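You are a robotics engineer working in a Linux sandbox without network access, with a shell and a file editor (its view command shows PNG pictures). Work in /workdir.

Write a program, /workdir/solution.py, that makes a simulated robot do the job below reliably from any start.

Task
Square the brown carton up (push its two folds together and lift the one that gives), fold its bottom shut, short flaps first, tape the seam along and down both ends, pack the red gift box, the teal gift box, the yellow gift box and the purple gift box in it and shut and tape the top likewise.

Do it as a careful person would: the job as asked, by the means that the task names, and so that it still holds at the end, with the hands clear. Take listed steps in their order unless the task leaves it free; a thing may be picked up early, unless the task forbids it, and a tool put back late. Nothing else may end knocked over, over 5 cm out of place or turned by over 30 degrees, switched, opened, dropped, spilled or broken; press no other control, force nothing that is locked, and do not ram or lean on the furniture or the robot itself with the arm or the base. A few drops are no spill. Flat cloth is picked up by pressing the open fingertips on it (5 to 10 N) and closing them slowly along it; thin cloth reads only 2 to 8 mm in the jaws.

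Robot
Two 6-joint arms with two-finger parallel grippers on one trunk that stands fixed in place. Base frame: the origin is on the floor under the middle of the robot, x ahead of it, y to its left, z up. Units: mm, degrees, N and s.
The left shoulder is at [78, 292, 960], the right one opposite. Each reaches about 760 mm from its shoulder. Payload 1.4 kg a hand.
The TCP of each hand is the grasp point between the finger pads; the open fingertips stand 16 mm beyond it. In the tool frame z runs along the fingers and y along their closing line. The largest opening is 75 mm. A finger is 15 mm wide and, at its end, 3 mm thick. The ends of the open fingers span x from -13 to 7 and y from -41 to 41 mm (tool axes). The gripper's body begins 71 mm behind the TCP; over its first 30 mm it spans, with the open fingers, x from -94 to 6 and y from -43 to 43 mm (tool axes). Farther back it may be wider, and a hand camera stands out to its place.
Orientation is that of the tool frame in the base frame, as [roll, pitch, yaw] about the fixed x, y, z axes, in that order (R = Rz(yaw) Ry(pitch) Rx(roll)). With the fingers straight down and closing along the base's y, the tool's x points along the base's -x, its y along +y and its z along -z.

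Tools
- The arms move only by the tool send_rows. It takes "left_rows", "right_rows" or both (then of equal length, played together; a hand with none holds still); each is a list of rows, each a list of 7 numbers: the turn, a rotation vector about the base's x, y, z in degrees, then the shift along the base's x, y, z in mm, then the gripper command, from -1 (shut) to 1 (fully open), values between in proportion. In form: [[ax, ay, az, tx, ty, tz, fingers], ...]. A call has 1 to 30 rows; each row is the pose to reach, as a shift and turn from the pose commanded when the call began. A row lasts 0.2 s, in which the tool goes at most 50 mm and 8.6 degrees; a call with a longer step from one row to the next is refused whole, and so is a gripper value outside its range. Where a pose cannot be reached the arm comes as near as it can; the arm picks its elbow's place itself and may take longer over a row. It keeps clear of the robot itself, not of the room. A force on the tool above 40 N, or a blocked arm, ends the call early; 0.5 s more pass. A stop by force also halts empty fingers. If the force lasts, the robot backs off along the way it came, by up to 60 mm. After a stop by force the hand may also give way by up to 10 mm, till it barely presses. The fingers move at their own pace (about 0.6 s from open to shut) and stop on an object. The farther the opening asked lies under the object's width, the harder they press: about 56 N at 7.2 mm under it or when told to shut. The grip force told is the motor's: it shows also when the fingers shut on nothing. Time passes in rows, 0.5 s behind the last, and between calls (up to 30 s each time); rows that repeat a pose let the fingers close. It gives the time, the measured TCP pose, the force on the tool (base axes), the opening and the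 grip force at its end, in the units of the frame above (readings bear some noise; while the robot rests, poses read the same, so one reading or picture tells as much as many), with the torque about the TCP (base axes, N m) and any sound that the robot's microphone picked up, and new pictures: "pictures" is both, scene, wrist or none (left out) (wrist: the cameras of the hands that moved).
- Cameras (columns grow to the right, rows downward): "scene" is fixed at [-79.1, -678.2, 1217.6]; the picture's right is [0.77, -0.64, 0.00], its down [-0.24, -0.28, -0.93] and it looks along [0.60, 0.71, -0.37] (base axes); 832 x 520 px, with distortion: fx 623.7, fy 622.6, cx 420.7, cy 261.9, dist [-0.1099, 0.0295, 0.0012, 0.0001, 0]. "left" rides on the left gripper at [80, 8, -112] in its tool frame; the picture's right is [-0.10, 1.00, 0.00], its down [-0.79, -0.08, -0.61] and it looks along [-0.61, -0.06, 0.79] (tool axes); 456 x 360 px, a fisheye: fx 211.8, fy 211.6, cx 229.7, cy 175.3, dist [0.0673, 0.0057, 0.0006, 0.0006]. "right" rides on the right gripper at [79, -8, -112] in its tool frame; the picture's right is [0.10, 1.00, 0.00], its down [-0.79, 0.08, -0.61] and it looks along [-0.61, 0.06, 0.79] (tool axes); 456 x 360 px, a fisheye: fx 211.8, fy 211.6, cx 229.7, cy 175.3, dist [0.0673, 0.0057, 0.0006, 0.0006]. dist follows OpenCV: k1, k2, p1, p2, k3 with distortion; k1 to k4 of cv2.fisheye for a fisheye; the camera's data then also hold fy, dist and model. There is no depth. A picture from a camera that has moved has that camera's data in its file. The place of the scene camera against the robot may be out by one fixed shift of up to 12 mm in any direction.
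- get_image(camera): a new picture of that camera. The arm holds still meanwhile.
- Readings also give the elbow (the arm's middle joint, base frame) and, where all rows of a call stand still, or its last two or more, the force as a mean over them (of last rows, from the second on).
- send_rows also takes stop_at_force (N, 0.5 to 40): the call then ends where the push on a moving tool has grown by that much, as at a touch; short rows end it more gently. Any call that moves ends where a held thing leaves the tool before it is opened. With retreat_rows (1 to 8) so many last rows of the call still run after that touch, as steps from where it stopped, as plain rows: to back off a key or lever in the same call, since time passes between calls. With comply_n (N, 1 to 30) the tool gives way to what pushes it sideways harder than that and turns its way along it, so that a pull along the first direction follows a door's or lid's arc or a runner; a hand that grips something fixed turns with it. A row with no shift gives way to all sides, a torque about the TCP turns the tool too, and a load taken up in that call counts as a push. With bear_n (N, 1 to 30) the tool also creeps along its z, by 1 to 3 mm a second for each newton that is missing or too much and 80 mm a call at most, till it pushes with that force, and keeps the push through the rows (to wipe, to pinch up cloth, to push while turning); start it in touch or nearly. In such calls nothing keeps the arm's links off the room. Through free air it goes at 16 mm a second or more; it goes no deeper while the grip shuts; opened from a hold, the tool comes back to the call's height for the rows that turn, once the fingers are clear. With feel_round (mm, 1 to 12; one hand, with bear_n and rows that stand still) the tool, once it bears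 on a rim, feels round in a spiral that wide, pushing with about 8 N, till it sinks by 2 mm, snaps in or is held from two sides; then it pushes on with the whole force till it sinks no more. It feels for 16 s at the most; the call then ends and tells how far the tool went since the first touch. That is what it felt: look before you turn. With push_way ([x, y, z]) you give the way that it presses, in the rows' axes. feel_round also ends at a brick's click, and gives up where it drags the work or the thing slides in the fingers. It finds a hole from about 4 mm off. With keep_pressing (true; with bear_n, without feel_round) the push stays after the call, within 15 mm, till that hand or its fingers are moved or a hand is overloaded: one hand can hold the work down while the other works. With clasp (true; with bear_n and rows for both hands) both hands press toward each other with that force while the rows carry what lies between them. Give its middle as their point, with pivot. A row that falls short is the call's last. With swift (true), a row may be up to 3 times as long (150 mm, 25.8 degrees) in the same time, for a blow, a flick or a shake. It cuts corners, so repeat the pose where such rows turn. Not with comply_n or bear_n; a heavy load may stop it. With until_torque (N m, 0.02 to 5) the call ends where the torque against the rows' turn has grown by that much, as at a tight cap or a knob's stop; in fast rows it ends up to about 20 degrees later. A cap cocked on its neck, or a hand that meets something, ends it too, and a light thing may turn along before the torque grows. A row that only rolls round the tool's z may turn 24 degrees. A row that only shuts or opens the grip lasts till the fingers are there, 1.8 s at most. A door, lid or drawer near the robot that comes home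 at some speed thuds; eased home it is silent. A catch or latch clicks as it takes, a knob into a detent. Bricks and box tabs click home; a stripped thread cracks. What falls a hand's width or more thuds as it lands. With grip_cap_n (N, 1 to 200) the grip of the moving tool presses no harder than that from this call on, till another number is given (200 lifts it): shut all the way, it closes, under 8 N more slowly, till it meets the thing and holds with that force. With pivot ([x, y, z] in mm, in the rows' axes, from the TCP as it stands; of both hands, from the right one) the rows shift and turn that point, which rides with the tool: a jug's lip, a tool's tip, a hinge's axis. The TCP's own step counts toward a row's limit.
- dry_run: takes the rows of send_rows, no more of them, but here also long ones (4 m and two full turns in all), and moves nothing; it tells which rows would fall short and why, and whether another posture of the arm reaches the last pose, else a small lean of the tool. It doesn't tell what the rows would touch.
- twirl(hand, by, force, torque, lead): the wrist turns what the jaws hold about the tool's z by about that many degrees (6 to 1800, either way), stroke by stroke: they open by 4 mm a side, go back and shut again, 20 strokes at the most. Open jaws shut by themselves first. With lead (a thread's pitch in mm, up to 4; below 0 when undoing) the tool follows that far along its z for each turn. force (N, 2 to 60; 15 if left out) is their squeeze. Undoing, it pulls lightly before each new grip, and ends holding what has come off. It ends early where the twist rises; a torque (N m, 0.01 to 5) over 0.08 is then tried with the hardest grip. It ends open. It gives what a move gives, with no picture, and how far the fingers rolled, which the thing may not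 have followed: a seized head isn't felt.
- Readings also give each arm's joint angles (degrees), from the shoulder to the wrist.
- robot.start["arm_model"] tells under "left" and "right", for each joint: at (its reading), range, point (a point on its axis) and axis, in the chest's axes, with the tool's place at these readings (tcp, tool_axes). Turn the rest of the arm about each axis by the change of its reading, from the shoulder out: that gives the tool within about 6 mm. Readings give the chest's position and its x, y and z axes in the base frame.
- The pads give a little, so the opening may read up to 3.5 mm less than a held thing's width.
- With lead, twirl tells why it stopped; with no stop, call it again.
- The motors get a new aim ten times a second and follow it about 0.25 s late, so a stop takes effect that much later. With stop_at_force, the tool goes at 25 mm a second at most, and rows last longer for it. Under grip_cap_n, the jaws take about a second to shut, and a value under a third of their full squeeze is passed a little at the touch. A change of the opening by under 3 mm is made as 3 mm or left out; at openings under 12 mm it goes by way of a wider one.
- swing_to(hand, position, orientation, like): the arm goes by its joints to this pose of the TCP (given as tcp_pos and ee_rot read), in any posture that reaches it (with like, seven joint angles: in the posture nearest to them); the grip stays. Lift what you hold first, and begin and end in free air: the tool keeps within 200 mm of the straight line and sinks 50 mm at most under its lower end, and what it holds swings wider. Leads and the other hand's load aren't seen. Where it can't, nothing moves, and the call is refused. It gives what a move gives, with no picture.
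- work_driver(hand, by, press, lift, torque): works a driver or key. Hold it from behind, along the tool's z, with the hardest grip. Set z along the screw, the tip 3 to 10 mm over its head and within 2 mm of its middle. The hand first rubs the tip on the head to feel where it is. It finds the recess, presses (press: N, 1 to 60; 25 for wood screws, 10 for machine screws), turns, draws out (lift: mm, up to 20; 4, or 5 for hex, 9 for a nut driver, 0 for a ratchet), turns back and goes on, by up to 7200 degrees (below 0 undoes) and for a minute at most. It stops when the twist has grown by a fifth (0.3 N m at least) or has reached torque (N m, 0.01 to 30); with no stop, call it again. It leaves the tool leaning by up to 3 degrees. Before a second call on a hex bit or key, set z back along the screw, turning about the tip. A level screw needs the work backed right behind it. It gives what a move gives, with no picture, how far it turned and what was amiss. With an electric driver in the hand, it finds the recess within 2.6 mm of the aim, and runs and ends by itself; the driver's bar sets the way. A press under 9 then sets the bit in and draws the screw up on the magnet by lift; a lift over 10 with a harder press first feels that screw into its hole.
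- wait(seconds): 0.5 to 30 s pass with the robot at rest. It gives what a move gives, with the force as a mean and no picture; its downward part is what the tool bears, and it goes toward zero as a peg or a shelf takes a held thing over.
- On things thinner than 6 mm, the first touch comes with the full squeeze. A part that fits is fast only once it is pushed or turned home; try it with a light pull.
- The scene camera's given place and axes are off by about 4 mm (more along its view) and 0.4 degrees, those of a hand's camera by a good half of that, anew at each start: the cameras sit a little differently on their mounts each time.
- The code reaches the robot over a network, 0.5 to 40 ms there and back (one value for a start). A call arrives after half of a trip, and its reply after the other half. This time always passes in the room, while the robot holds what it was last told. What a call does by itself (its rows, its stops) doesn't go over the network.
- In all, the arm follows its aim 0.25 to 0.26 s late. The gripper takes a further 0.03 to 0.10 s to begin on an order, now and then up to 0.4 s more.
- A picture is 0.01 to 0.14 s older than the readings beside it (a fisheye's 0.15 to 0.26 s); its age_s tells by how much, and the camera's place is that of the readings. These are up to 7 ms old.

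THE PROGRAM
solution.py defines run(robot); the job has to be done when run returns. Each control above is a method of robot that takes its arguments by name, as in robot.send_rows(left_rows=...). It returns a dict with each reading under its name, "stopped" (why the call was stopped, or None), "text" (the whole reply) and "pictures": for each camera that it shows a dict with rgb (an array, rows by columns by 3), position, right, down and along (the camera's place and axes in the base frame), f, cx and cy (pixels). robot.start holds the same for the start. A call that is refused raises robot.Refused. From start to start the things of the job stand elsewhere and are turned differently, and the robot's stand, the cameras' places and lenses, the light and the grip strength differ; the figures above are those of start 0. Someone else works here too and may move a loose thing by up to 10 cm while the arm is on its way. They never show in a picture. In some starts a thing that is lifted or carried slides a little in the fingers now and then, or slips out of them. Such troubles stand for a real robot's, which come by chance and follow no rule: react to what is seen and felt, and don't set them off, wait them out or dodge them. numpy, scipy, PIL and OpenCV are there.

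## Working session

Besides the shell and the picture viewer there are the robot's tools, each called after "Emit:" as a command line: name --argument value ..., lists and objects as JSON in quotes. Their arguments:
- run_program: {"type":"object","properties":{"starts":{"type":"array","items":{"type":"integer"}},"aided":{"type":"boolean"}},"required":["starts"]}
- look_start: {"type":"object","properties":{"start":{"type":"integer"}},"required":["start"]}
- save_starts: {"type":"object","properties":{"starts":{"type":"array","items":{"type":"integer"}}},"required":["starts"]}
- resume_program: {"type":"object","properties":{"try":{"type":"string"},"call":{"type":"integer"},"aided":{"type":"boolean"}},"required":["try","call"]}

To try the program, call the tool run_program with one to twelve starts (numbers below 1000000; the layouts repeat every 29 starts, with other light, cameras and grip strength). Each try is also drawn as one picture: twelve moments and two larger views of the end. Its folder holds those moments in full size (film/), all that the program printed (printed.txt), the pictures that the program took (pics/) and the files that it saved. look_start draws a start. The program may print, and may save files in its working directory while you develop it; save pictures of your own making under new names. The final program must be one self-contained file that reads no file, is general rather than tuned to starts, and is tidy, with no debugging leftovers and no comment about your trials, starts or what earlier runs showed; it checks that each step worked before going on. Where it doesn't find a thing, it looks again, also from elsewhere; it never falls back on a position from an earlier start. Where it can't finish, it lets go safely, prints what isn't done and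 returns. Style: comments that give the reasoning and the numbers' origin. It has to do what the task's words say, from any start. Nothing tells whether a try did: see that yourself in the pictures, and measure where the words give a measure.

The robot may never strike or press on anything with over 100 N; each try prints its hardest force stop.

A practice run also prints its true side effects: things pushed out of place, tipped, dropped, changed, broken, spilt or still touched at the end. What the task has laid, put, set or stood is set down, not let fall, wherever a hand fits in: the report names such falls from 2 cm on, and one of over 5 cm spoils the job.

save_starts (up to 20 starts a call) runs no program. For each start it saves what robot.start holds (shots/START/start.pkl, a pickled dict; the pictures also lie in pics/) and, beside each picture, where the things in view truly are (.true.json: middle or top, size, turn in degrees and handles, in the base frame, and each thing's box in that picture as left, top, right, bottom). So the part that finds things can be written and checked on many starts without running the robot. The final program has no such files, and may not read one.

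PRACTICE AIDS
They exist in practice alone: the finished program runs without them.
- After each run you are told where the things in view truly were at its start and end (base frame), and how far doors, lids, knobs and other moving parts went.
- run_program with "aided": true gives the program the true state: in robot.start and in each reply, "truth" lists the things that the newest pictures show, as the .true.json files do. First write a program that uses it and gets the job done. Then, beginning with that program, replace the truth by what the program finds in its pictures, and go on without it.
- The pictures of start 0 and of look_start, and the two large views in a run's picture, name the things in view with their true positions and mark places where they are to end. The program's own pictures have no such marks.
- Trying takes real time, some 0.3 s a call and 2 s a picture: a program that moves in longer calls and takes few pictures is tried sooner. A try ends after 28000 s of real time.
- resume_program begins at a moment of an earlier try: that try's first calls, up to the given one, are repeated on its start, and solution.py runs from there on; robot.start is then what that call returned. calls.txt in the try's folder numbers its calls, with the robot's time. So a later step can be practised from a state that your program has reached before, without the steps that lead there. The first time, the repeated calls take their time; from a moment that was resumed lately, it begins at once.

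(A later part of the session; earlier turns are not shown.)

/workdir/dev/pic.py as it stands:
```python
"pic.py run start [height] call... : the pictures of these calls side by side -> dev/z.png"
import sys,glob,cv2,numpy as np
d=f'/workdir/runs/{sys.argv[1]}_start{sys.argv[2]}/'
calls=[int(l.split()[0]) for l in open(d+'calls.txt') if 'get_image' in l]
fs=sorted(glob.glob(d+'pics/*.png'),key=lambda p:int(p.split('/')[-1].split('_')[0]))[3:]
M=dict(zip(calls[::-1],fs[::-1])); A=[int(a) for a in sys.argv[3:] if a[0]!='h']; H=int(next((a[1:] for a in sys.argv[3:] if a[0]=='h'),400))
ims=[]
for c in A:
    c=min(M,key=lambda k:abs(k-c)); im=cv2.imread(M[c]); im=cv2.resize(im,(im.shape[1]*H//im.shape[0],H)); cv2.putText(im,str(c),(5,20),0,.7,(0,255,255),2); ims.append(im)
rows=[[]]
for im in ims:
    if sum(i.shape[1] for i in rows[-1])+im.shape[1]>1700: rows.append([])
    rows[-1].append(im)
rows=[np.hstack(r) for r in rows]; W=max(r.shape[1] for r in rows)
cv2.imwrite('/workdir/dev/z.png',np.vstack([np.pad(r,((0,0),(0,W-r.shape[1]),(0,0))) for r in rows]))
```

View /workdir/dev/z.png

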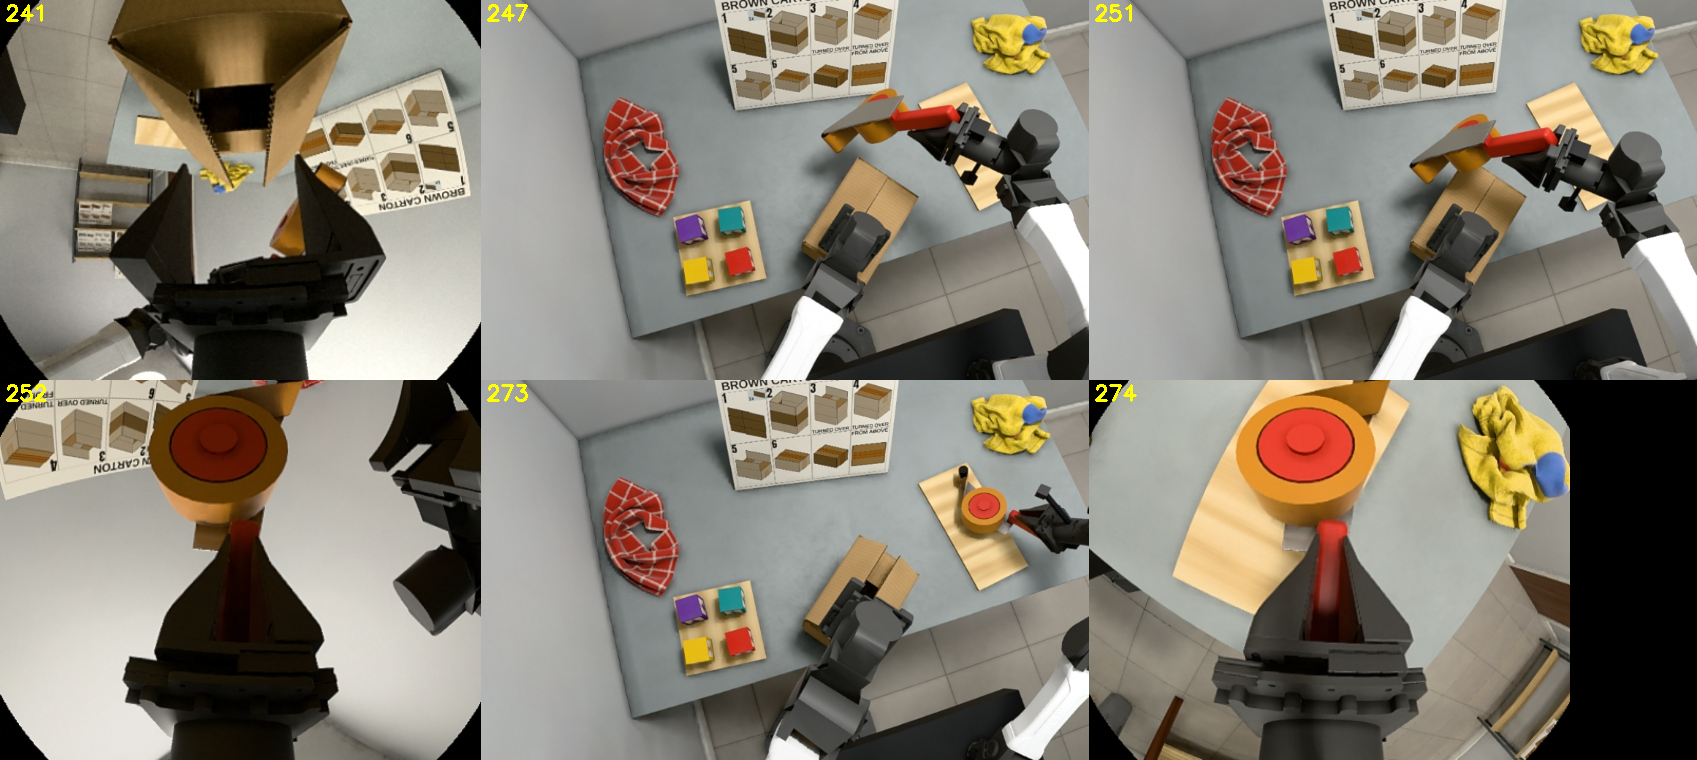

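```bash
cd /workdir; python3 dev/pic.py 099 226 h360 493 498 499; cat src/d_vision.py; grep -h "^inside" runs/099_*/say.txt runs/097_*/say.txt | awk '{printf "%s%d ", substr($2,1,1),$3}'
```

```text
# ---------------------------------------------------------------- pictures

# Colours, with the grey table as white: ranges of the hue (degrees in the plane of log R/G and
# log B/G), of the distance from grey in that plane, and of the brightness over the table's.
COLOURS = {"brown": ((-72, -42), (0.26, 1.5), (0.1, 3)), "tape": ((-72, -48), (0.75, 2.5), (0.1, 3)),
           "red": ((-32, 8), (0.4, 9), (0.1, 3)), "teal": ((155, 205), (0.5, 9), (0.1, 3)),
           "yellow": ((-92, -72), (0.95, 9), (0.2, 3)), "purple": ((32, 80), (0.5, 9), (0.1, 3)),
           "white": ((-200, 300), (-1, 0.14), (1.13, 3)), "grey": ((-200, 300), (-1, 0.11), (0.55, 1.2))}


def within(value, low, high, soft):
    return np.clip(np.minimum(value - low, high - value) / soft + 0.5, 0, 1)


def sample(image, uv):
    """The image at pixel places (..., 2); 0 outside it."""
    values = cv2.remap(image, uv.reshape(len(uv), -1, 2).astype(np.float32), None, cv2.INTER_LINEAR)
    return values.reshape(uv.shape[:-1] + image.shape[2:])


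def to_pixels(lens, P):
    """Pixel places of points in the camera's frame."""
    k, r = lens["dist"], np.hypot(P[..., 0], P[..., 1]) + 1e-9
    if lens["model"] == "fisheye":
        t = np.minimum(np.arctan2(r, P[..., 2]), 1.7)
        t2 = t * t
        xy = P[..., :2] * (t * (1 + t2 * (k[0] + t2 * (k[1] + t2 * (k[2] + t2 * k[3])))) / r)[..., None]
    else:
        depth = np.maximum(P[..., 2], r / 1.5)  # the polynomial holds only inside the picture
        x, y, r2 = P[..., 0] / depth, P[..., 1] / depth, (r / depth) ** 2
        grow = 1 + r2 * (k[0] + r2 * (k[1] + r2 * k[4])) + 2 * (k[2] * y + k[3] * x)
        xy = np.stack([x * grow + k[3] * r2, y * grow + k[2] * r2], -1)
    return xy * [lens["f"], lens["fy"]] + [lens["cx"], lens["cy"]]


def coarse_rays(lens):
    """The ray of every fourth pixel."""
    rows, columns = lens["rgb"].shape[:2]
    uv = np.stack(np.meshgrid(np.arange(1.5, columns, 4), np.arange(1.5, rows, 4)), -1)
    w = np.zeros_like(uv)
    for _ in range(12):  # w: the ray's direction round the axis, times its angle from it
        t = norm(w)[..., None]
        rays = np.concatenate([w * np.sinc(t / np.pi), np.cos(t)], -1)
        w += 0.7 * (uv - to_pixels(lens, rays)) / lens["f"]
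    return rays


def told_pose(picture):
    axes = np.array([picture["right"], picture["down"], picture["along"]]).T
    return np.array(picture["position"], float), Rotation.from_matrix(axes).as_matrix()


TABLE_SPOTS = np.array([(x, y, TABLE) for x in range(450, 800, 12) for y in range(-600, 380, 12)])


class Camera:
    """A camera that is fixed, or rides on an arm. `error` is its turn and shift on its mount."""

    def __init__(self, picture, arm=None, tool=(ZERO, np.eye(3))):
        position, axes = told_pose(picture)
        self.position, self.axes = (position - tool[0]) @ tool[1], tool[1].T @ axes
        self.arm, self.rays, self.table = arm, coarse_rays(picture), None
        self.error = Guess(np.zeros(6), np.repeat([0.25, 2] if arm else [0.4, 6], 3))

    def guesses(self):
        return [self.error] + ([self.arm.mounting, self.arm.offset] if self.arm else [])


class View:
    """A picture, and where its camera truly was.

    `joints` are the arm's angles without their offsets, and `balls` the robot's body. `stray` is
    the turn and shift of the hand that the arm's model leaves unexplained."""

    def __init__(self, camera, picture, joints, balls):
        self.camera, self.lens, self.joints, self.colours = camera, picture, joints, {}
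        self.stray = Guess(np.zeros(6), np.repeat([0.2, 1.5] if camera.arm else [0, 0], 3))
        self.aim()
        self.mask(balls)
        self.balance()

    def aim(self):
        camera, stray, error = self.camera, self.stray.value, self.camera.error.value
        p, R = camera.arm.forward(self.joints + camera.arm.offset.value) if camera.arm else (ZERO, np.eye(3))
        self.tcp, R = p + stray[3:], turn(stray[:3]) @ R
        self.position, self.axes = self.tcp + R @ (camera.position + error[3:]), R @ camera.axes @ turn(error[:3])

    def slopes(self, guess):
        """The camera's turn (radians) and shift per unit of each of the guess's numbers."""
        position, axes, rows = self.position, self.axes, []
        for step in 0.1 * np.eye(len(guess.value)):
            guess.value += step
            self.aim()
            guess.value -= step
            rows.append(np.r_[np.radians(rotvec(self.axes @ axes.T)), self.position - position] / 0.1)
        self.aim()
        return np.array(rows)

    def project(self, P):
        return to_pixels(self.lens, (P - self.position) @ self.axes)

    def mask(self, balls):
        """Marks as usable what the robot doesn't hide."""
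        rays, offsets = self.camera.rays, (balls[:, :3] - self.position) @ self.axes
        apart = norm(offsets) > balls[:, 3] + 12  # all but the camera's own
        offsets, radii = offsets[apart], balls[apart, 3]
        hidden = (rays @ unit(offsets).T > np.sqrt(1 - (radii / norm(offsets)) ** 2)).any(-1) | (rays[..., 2] < cosd(60))
        free = cv2.erode((~hidden).astype(np.float32), np.ones((3, 3)))
        self.usable = cv2.resize(free, self.lens["rgb"].shape[1::-1])

    def balance(self):
        """Takes out the colour cast, which a camera's first picture of the table shows."""
        image = cv2.GaussianBlur(self.lens["rgb"].astype(np.float32), (0, 0), 0.7)
        if self.camera.table is None:
            uv = self.project(TABLE_SPOTS)
            seen = sample(image, uv)
            pale = (sample(self.usable, uv) > 0.5) & (np.ptp(seen, axis=1) < 0.3 * seen.mean(1)) & (seen.mean(1) > 60)
            self.camera.table = np.median(seen[pale] if pale.sum() > 30 else image.reshape(-1, 3), 0)
        self.image = image / self.camera.table
        red, green, blue = np.log(np.moveaxis(self.image, -1, 0) + 0.05)
        self.hue = wrap(np.degrees(np.arctan2(blue - green, red - green)) - 60) + 60
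        self.chroma, self.brightness = np.hypot(red - green, blue - green), self.image.mean(-1)
        self.glare = np.clip((image.max(-1) - 242) / 10, 0, 1)  # overexposure pales a colour and shifts its hue

    def colour(self, name):
        """How well each pixel has this colour, from 0 to 1."""
        if name not in self.colours:
            (first, last), (palest, deepest), brightness = COLOURS[name]
            self.colours[name] = (within(self.hue, first - 25 * self.glare, last + 10 * self.glare, 6) * within(self.brightness, *brightness, 0.08)
                                  * within(self.chroma, palest * (1 - 0.7 * self.glare), deepest, 0.08))
        return self.colours[name]

    def contrast(self, name, inside, outside):
        """By how much the points inside have this colour more than those outside, summed over the last axis."""
        a, b = self.project(inside), self.project(outside)
        return ((sample(self.colour(name), a) - sample(self.colour(name), b)) * sample(self.usable, a) * sample(self.usable, b)).sum(-1)


def hits(origin, rays, blocks):
    """How far each ray goes until it meets one of the blocks."""
    nearest = np.full(len(rays), np.inf)
    for block in blocks:
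        start, step = (origin - block.centre) @ block.axes, 1 / (rays @ block.axes + 1e-12)
        middle, half = -start * step, block.half * np.abs(step)
        enter, leave = (middle - half).max(1), (middle + half).min(1)
        nearest = np.minimum(nearest, np.where((enter < leave) & (leave > 0), enter, np.inf))
    return nearest


def outline(view, blocks, others):
    """Points on the blocks' silhouette that the others leave in view: their block, place in it, and outward normal."""
    index, local, direction = [], [], []
    for k, block in enumerate(blocks):
        eye = (view.position - block.centre) @ block.axes
        for i, j, m in ((0, 1, 2), (1, 2, 0), (2, 0, 1)):
            count = int(min(block.half[i] / 4, 12 + block.half[i] / 20))
            for a, b in ((1, 1), (1, -1), (-1, 1), (-1, -1)):
                if count and (a * eye[j] > block.half[j]) != (b * eye[m] > block.half[m]):  # one face shows, the other doesn't
                    points = np.empty((count, 3))
                    points[:, i], points[:, j], points[:, m] = (2 * np.arange(count) + 1) / count - 1, a, b
                    index += [k] * count
                    local.append(points)
                    direction += [block.axes[:, i]] * count
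    index, local = np.array(index), np.vstack(local)
    rays = placed(blocks, index, local) - view.position
    normals = unit(np.cross(rays, direction))
    normals *= np.sign((normals * (placed(blocks, index, local) - placed(blocks, index, 0 * local))).sum(1))[:, None]
    pixel = normals / view.lens["f"]
    keep = np.ones(len(index), bool)
    for out in (0.3, 3):
        keep &= np.isinf(hits(view.position, unit(rays) + out * pixel, blocks))
    keep &= np.isfinite(hits(view.position, unit(rays) - 3 * pixel, blocks))
    for out in (-3, 3):
        keep &= hits(view.position, unit(rays) + out * pixel, others) > norm(rays) - 12
    return index[keep], local[keep], np.array(direction)[keep], normals[keep]


def placed(blocks, index, local):
    centres, axes = np.array([b.centre for b in blocks]), np.array([b.axes * b.half for b in blocks])
    return centres[index] + np.einsum("nij,nj->ni", axes[index], local)


Edges = namedtuple("Edges", "view thing index local found normal sought")


def find_edges(view, thing, blocks, others, reach):
    """Seeks the thing's outline within `reach` pixels of where its blocks are."""
    index, local, direction, outward = outline(view, blocks, others)
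    if not len(index):
        return None
    points = placed(blocks, index, local)
    uv = view.project(points)
    normal = unit(view.project(points + direction) - uv)[:, ::-1] * [1, -1]
    normal *= np.sign((normal * (view.project(points + outward) - uv)).sum(1))[:, None]
    steps = np.arange(-reach - 3, reach + 3.1, 0.5)
    line = uv[:, None] + normal[:, None] * steps[:, None]
    rgb, colour, usable = (sample(image, line) for image in (view.image, view.colour(thing.colour), view.usable))
    contrast = norm(rgb[:, 8:-4] - rgb[:, 4:-8]) / (0.4 + rgb[:, 6:-6].mean(-1))
    strength = contrast * np.maximum(colour[:, :-12], colour[:, 2:-10]) * (1 - 0.6 * colour[:, 12:]) * usable[:, :-12] * usable[:, 12:]
    rows, k = np.arange(len(uv)), (strength * np.exp(-0.5 * (steps[6:-6] / reach) ** 2))[:, 1:-1].argmax(1) + 1
    for _ in range(2):  # up to the contrast's own peak
        k = np.clip(k + np.argmax([contrast[rows, k + d] for d in (-1, 0, 1)], 0) - 1, 1, contrast.shape[1] - 2)
    before, peak, after = (contrast[rows, k + d] for d in (-1, 0, 1))
    offset = steps[k + 6] + 0.25 * (after - before) / np.maximum(2 * peak - before - after, 1e-6)
    sought = usable[:, len(steps) // 2 - 5:len(steps) // 2 + 6].min(1) > 0.5
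    good = sought & (strength[rows, k] > 0.04) & (peak >= np.maximum(before, after))
    return Edges(view, thing, index[good], local[good], (uv + normal * offset[:, None])[good], normal[good], sought.sum())


class Thing:
    """Something to be fitted to pictures: shape(*pose) gives its blocks; a pose starts with x, y and yaw."""

    def __init__(self, shape, colour, pose, spread=(15, 15, 10)):
        self.shape, self.colour, self.pose = shape, colour, Guess(pose, spread)
        self.sought = self.seen = self.fit = 0  # points of the outline in view, those found, and their share

    def blocks(self):
        return self.shape(*self.pose.value)

    def found(self):
        return self.fit > 0.4 and self.seen > 12


def rim(view, blocks, count=60):
    """At most so many points of the silhouette, and their outward normals."""
    index, local, _, normals = outline(view, blocks, ())
    some = np.unique(np.linspace(0, len(index), count, endpoint=False).astype(int))[:len(index)]
    return placed(blocks, index[some], local[some]), normals[some]


def search(views, thing, span, turns, step):
    """Puts the thing where its colour ends best along its outline, within `span` (x, y) of where it is."""
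    x, y, yaw, *rest = thing.pose.value
    shifts = np.array([(a, b, 0) for a in np.arange(-span[0], span[0] + 1, step) for b in np.arange(-span[1], span[1] + 1, step)], np.float32)
    scores = np.zeros((len(turns), len(shifts)))
    for score, by in zip(scores, turns):
        blocks = thing.shape(x, y, yaw + by, *rest)
        for view in views:
            points, normals = rim(view, blocks, 40)
            if len(points):
                score += view.contrast(thing.colour, *(shifts[:, None] + np.float32(points + side * step * normals) for side in (-0.8, 0.8)))
    i, j = np.unravel_index(scores.argmax(), scores.shape)
    thing.pose.value[:3] = thing.pose.mean[:3] = x + shifts[j, 0], y + shifts[j, 1], yaw + turns[i]
    note('search', thing.colour, thing.pose.value[:3], scores.max() / len(views))  # DEV


def align(view, things, doubt):
    """Finds, by random tries, the stray that makes a picture from an uncalibrated hand match the things."""
    rng, best = np.random.default_rng(0), np.zeros(6)
    rims = [(t.colour, *rim(view, t.blocks(), 100)) for t in things]
    for depth, share in ((14, 1), (8, 0.4), (4, 0.2)):
        tries = best + rng.normal(0, doubt * share * np.repeat([3.5, 8], 3), (2000, 6))
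        moved = lambda P: (P - view.tcp - tries[:, None, 3:]) @ turn(tries[:, :3]) + view.tcp
        score = sum(view.contrast(colour, moved(P - depth * n), moved(P + depth * n)) for colour, P, n in rims)
        best = tries[np.argmax(score - (tries ** 2 @ np.repeat([0.04, 0.01], 3)))]
    view.stray.value += best
    view.aim()


def refine(views, things, free, others=(), reaches=(10, 6, 3, 3)):
    """Fits the things' outlines to the pictures by changing the guesses in `free`, in robust Gauss-Newton steps."""
    ends = np.cumsum([0] + [len(g.value) for g in free])
    columns = {g: slice(a, b) for g, a, b in zip(free, ends, ends[1:])}
    spread = np.concatenate([[], *(g.spread for g in free)])

    def misses(e, P):
        return ((e.view.project(P) - e.found) * e.normal).sum(1)

    for reach in reaches:
        blocks = {t: t.blocks() for t in things}
        moved = {t: [t.shape(*(t.pose.value + step)) for step in 0.1 * np.eye(len(t.pose.value))] for t in things if t.pose in columns}
        edges, miss, slopes = [], [np.zeros(0)], [np.zeros((0, ends[-1]))]
        for view in views:
            twists = {g: view.slopes(g) for g in (view.stray, *view.camera.guesses()) if g in columns}
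            for t in things:
                e = find_edges(view, t, blocks[t], [*others, *(b for u in things if u is not t for b in blocks[u])], reach)
                if e is None:
                    continue
                P = placed(blocks[t], e.index, e.local)
                gradient = np.array([misses(e, P + a / 2) - misses(e, P - a / 2) for a in np.eye(3)]).T
                rows = np.zeros((len(P), ends[-1]))
                if t in moved:
                    rows[:, columns[t.pose]] = np.array([((placed(b, e.index, e.local) - P) * gradient).sum(1) for b in moved[t]]).T / 0.1
                for g, twist in twists.items():
                    rows[:, columns[g]] = -np.c_[np.cross(P - view.position, gradient), gradient] @ twist.T
                edges, miss, slopes = edges + [e], miss + [misses(e, P)], slopes + [rows * spread]
        miss, slopes, step = np.concatenate(miss), np.vstack(slopes), np.zeros(ends[-1])
        drift = np.concatenate([[], *(g.value - g.mean for g in free)]) / np.maximum(spread, 1e-9)
        for scale in np.geomspace(reach / 2, max(reach / 8, 0.6), 8):
            # Neighbouring points err together, so each counts as if it were a pixel and a half off.
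            weighted = slopes.T / (1 + ((miss + slopes @ step) / scale) ** 2) / 1.5 ** 2
            step = -np.linalg.solve(weighted @ slopes + np.eye(len(step)), weighted @ miss + drift)
        for g in free:
            g.value += (step * spread)[columns[g]]
        for view in views:
            view.aim()
    for t in things:
        mine, blocks = [e for e in edges if e.thing is t], t.blocks()
        t.seen = sum((np.abs(misses(e, placed(blocks, e.index, e.local))) < 1.5).sum() for e in mine)
        t.sought = sum(e.sought for e in mine)
        t.fit = t.seen / max(t.sought, 1)
    LAST[:] = views, things, edges, np.median(np.abs(miss + slopes @ step)) if len(miss) else 9  # DEV
r1831 t2961 y5467 p556 r2339 t2955 y3315 p878 r1687 t2851 y3006 p1183 r1937 t3048 y2989 p1279 r1260 t2985 y3627 p997 r1544 t2866 y3517 p707 r1753 t2899 y3462 p0 r1967 t3016 y4918 p635 r1957 t2983 y1796 p851 r1978 t3050 y3529 p0 p1052 r1361 t3040 y4432 p984 r2113 t2977 y5515 p959 r1847 t2889 y5471 p1616 r1932 t2946 y4038 p1163 r3064 t2832 y3261 p1400 r1141 t2952 y5815 p1445 r1234 t2928 y6577 p1277 r2198 t2990 y4557 p973 r2062 t2952 y5906 p916 r1984 t3074 y3451 p920 r2557 t2938 y1072 p1279 
```

View /workdir/dev/z.png

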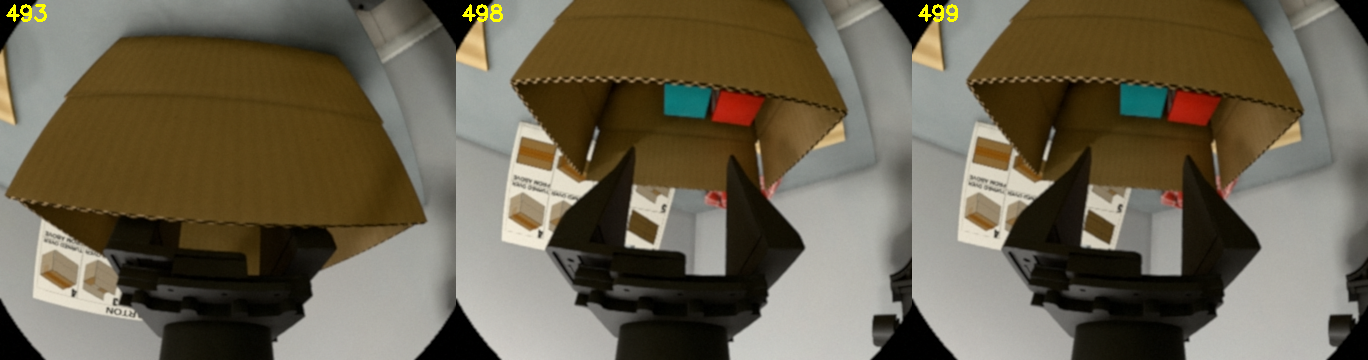

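```bash
cd /workdir; wc -l src/*; ls dev
```

```text
   340 src/a_geometry.py
   295 src/b_motion.py
   140 src/c_things.py
   302 src/d_vision.py
   301 src/e_eyes.py
  1000 src/f_steps.py
  2378 total
__pycache__
all.py
all.txt
base.py
build.py
cal_13.pkl
cal_20.pkl
calfit.py
calfit2.py
col.py
crop.py
e1.py
e2.py
e3.py
ed.py
em.py
em2.py
em3.py
em4.py
end.py
exp.py
exp_main.py
exp_plate.py
exp_self.py
f.sh
fake.py
g.sh
gs.py
gs2.py
gs3.py
gs4.py
gunkin.py
harness.py
job.py
kin.py
l.sh
lay.py
layouts.pkl
layouts.py
lib.py
lk.py
m0.png
m1.png
m2.png
map.py
mont.py
obs_065_start18.pkl
obs_065_start20.pkl
obs_066_start4.pkl
ov.py
overlay.py
pic.py
pk.py
plan.py
probe.pkl
prof.py
rig0.py
rig1.py
s.sh
snap
snap.py
some.py
some2.py
src_v1
src_v2
src_v3
src_v4
src_v5
src_v6
st
states
sv.py
t.sh
t1.py
t10.py
t11.py
t12.py
t13.py
t14.py
t15.py
t16.py
t17.py
t18.py
t19.py
t2.py
t20.py
t21.py
t22.py
t23.py
t24.py
t25.py
t26.py
t27.py
t28.py
t29.py
t3.py
t30.py
t31.py
t32.py
t33.py
t34.py
t35.py
t36.py
t4.py
t5.py
t6.py
t7.py
t8.py
t9.py
top.py
truecam.py
vw.py
w.py
wide.py
z.png
```

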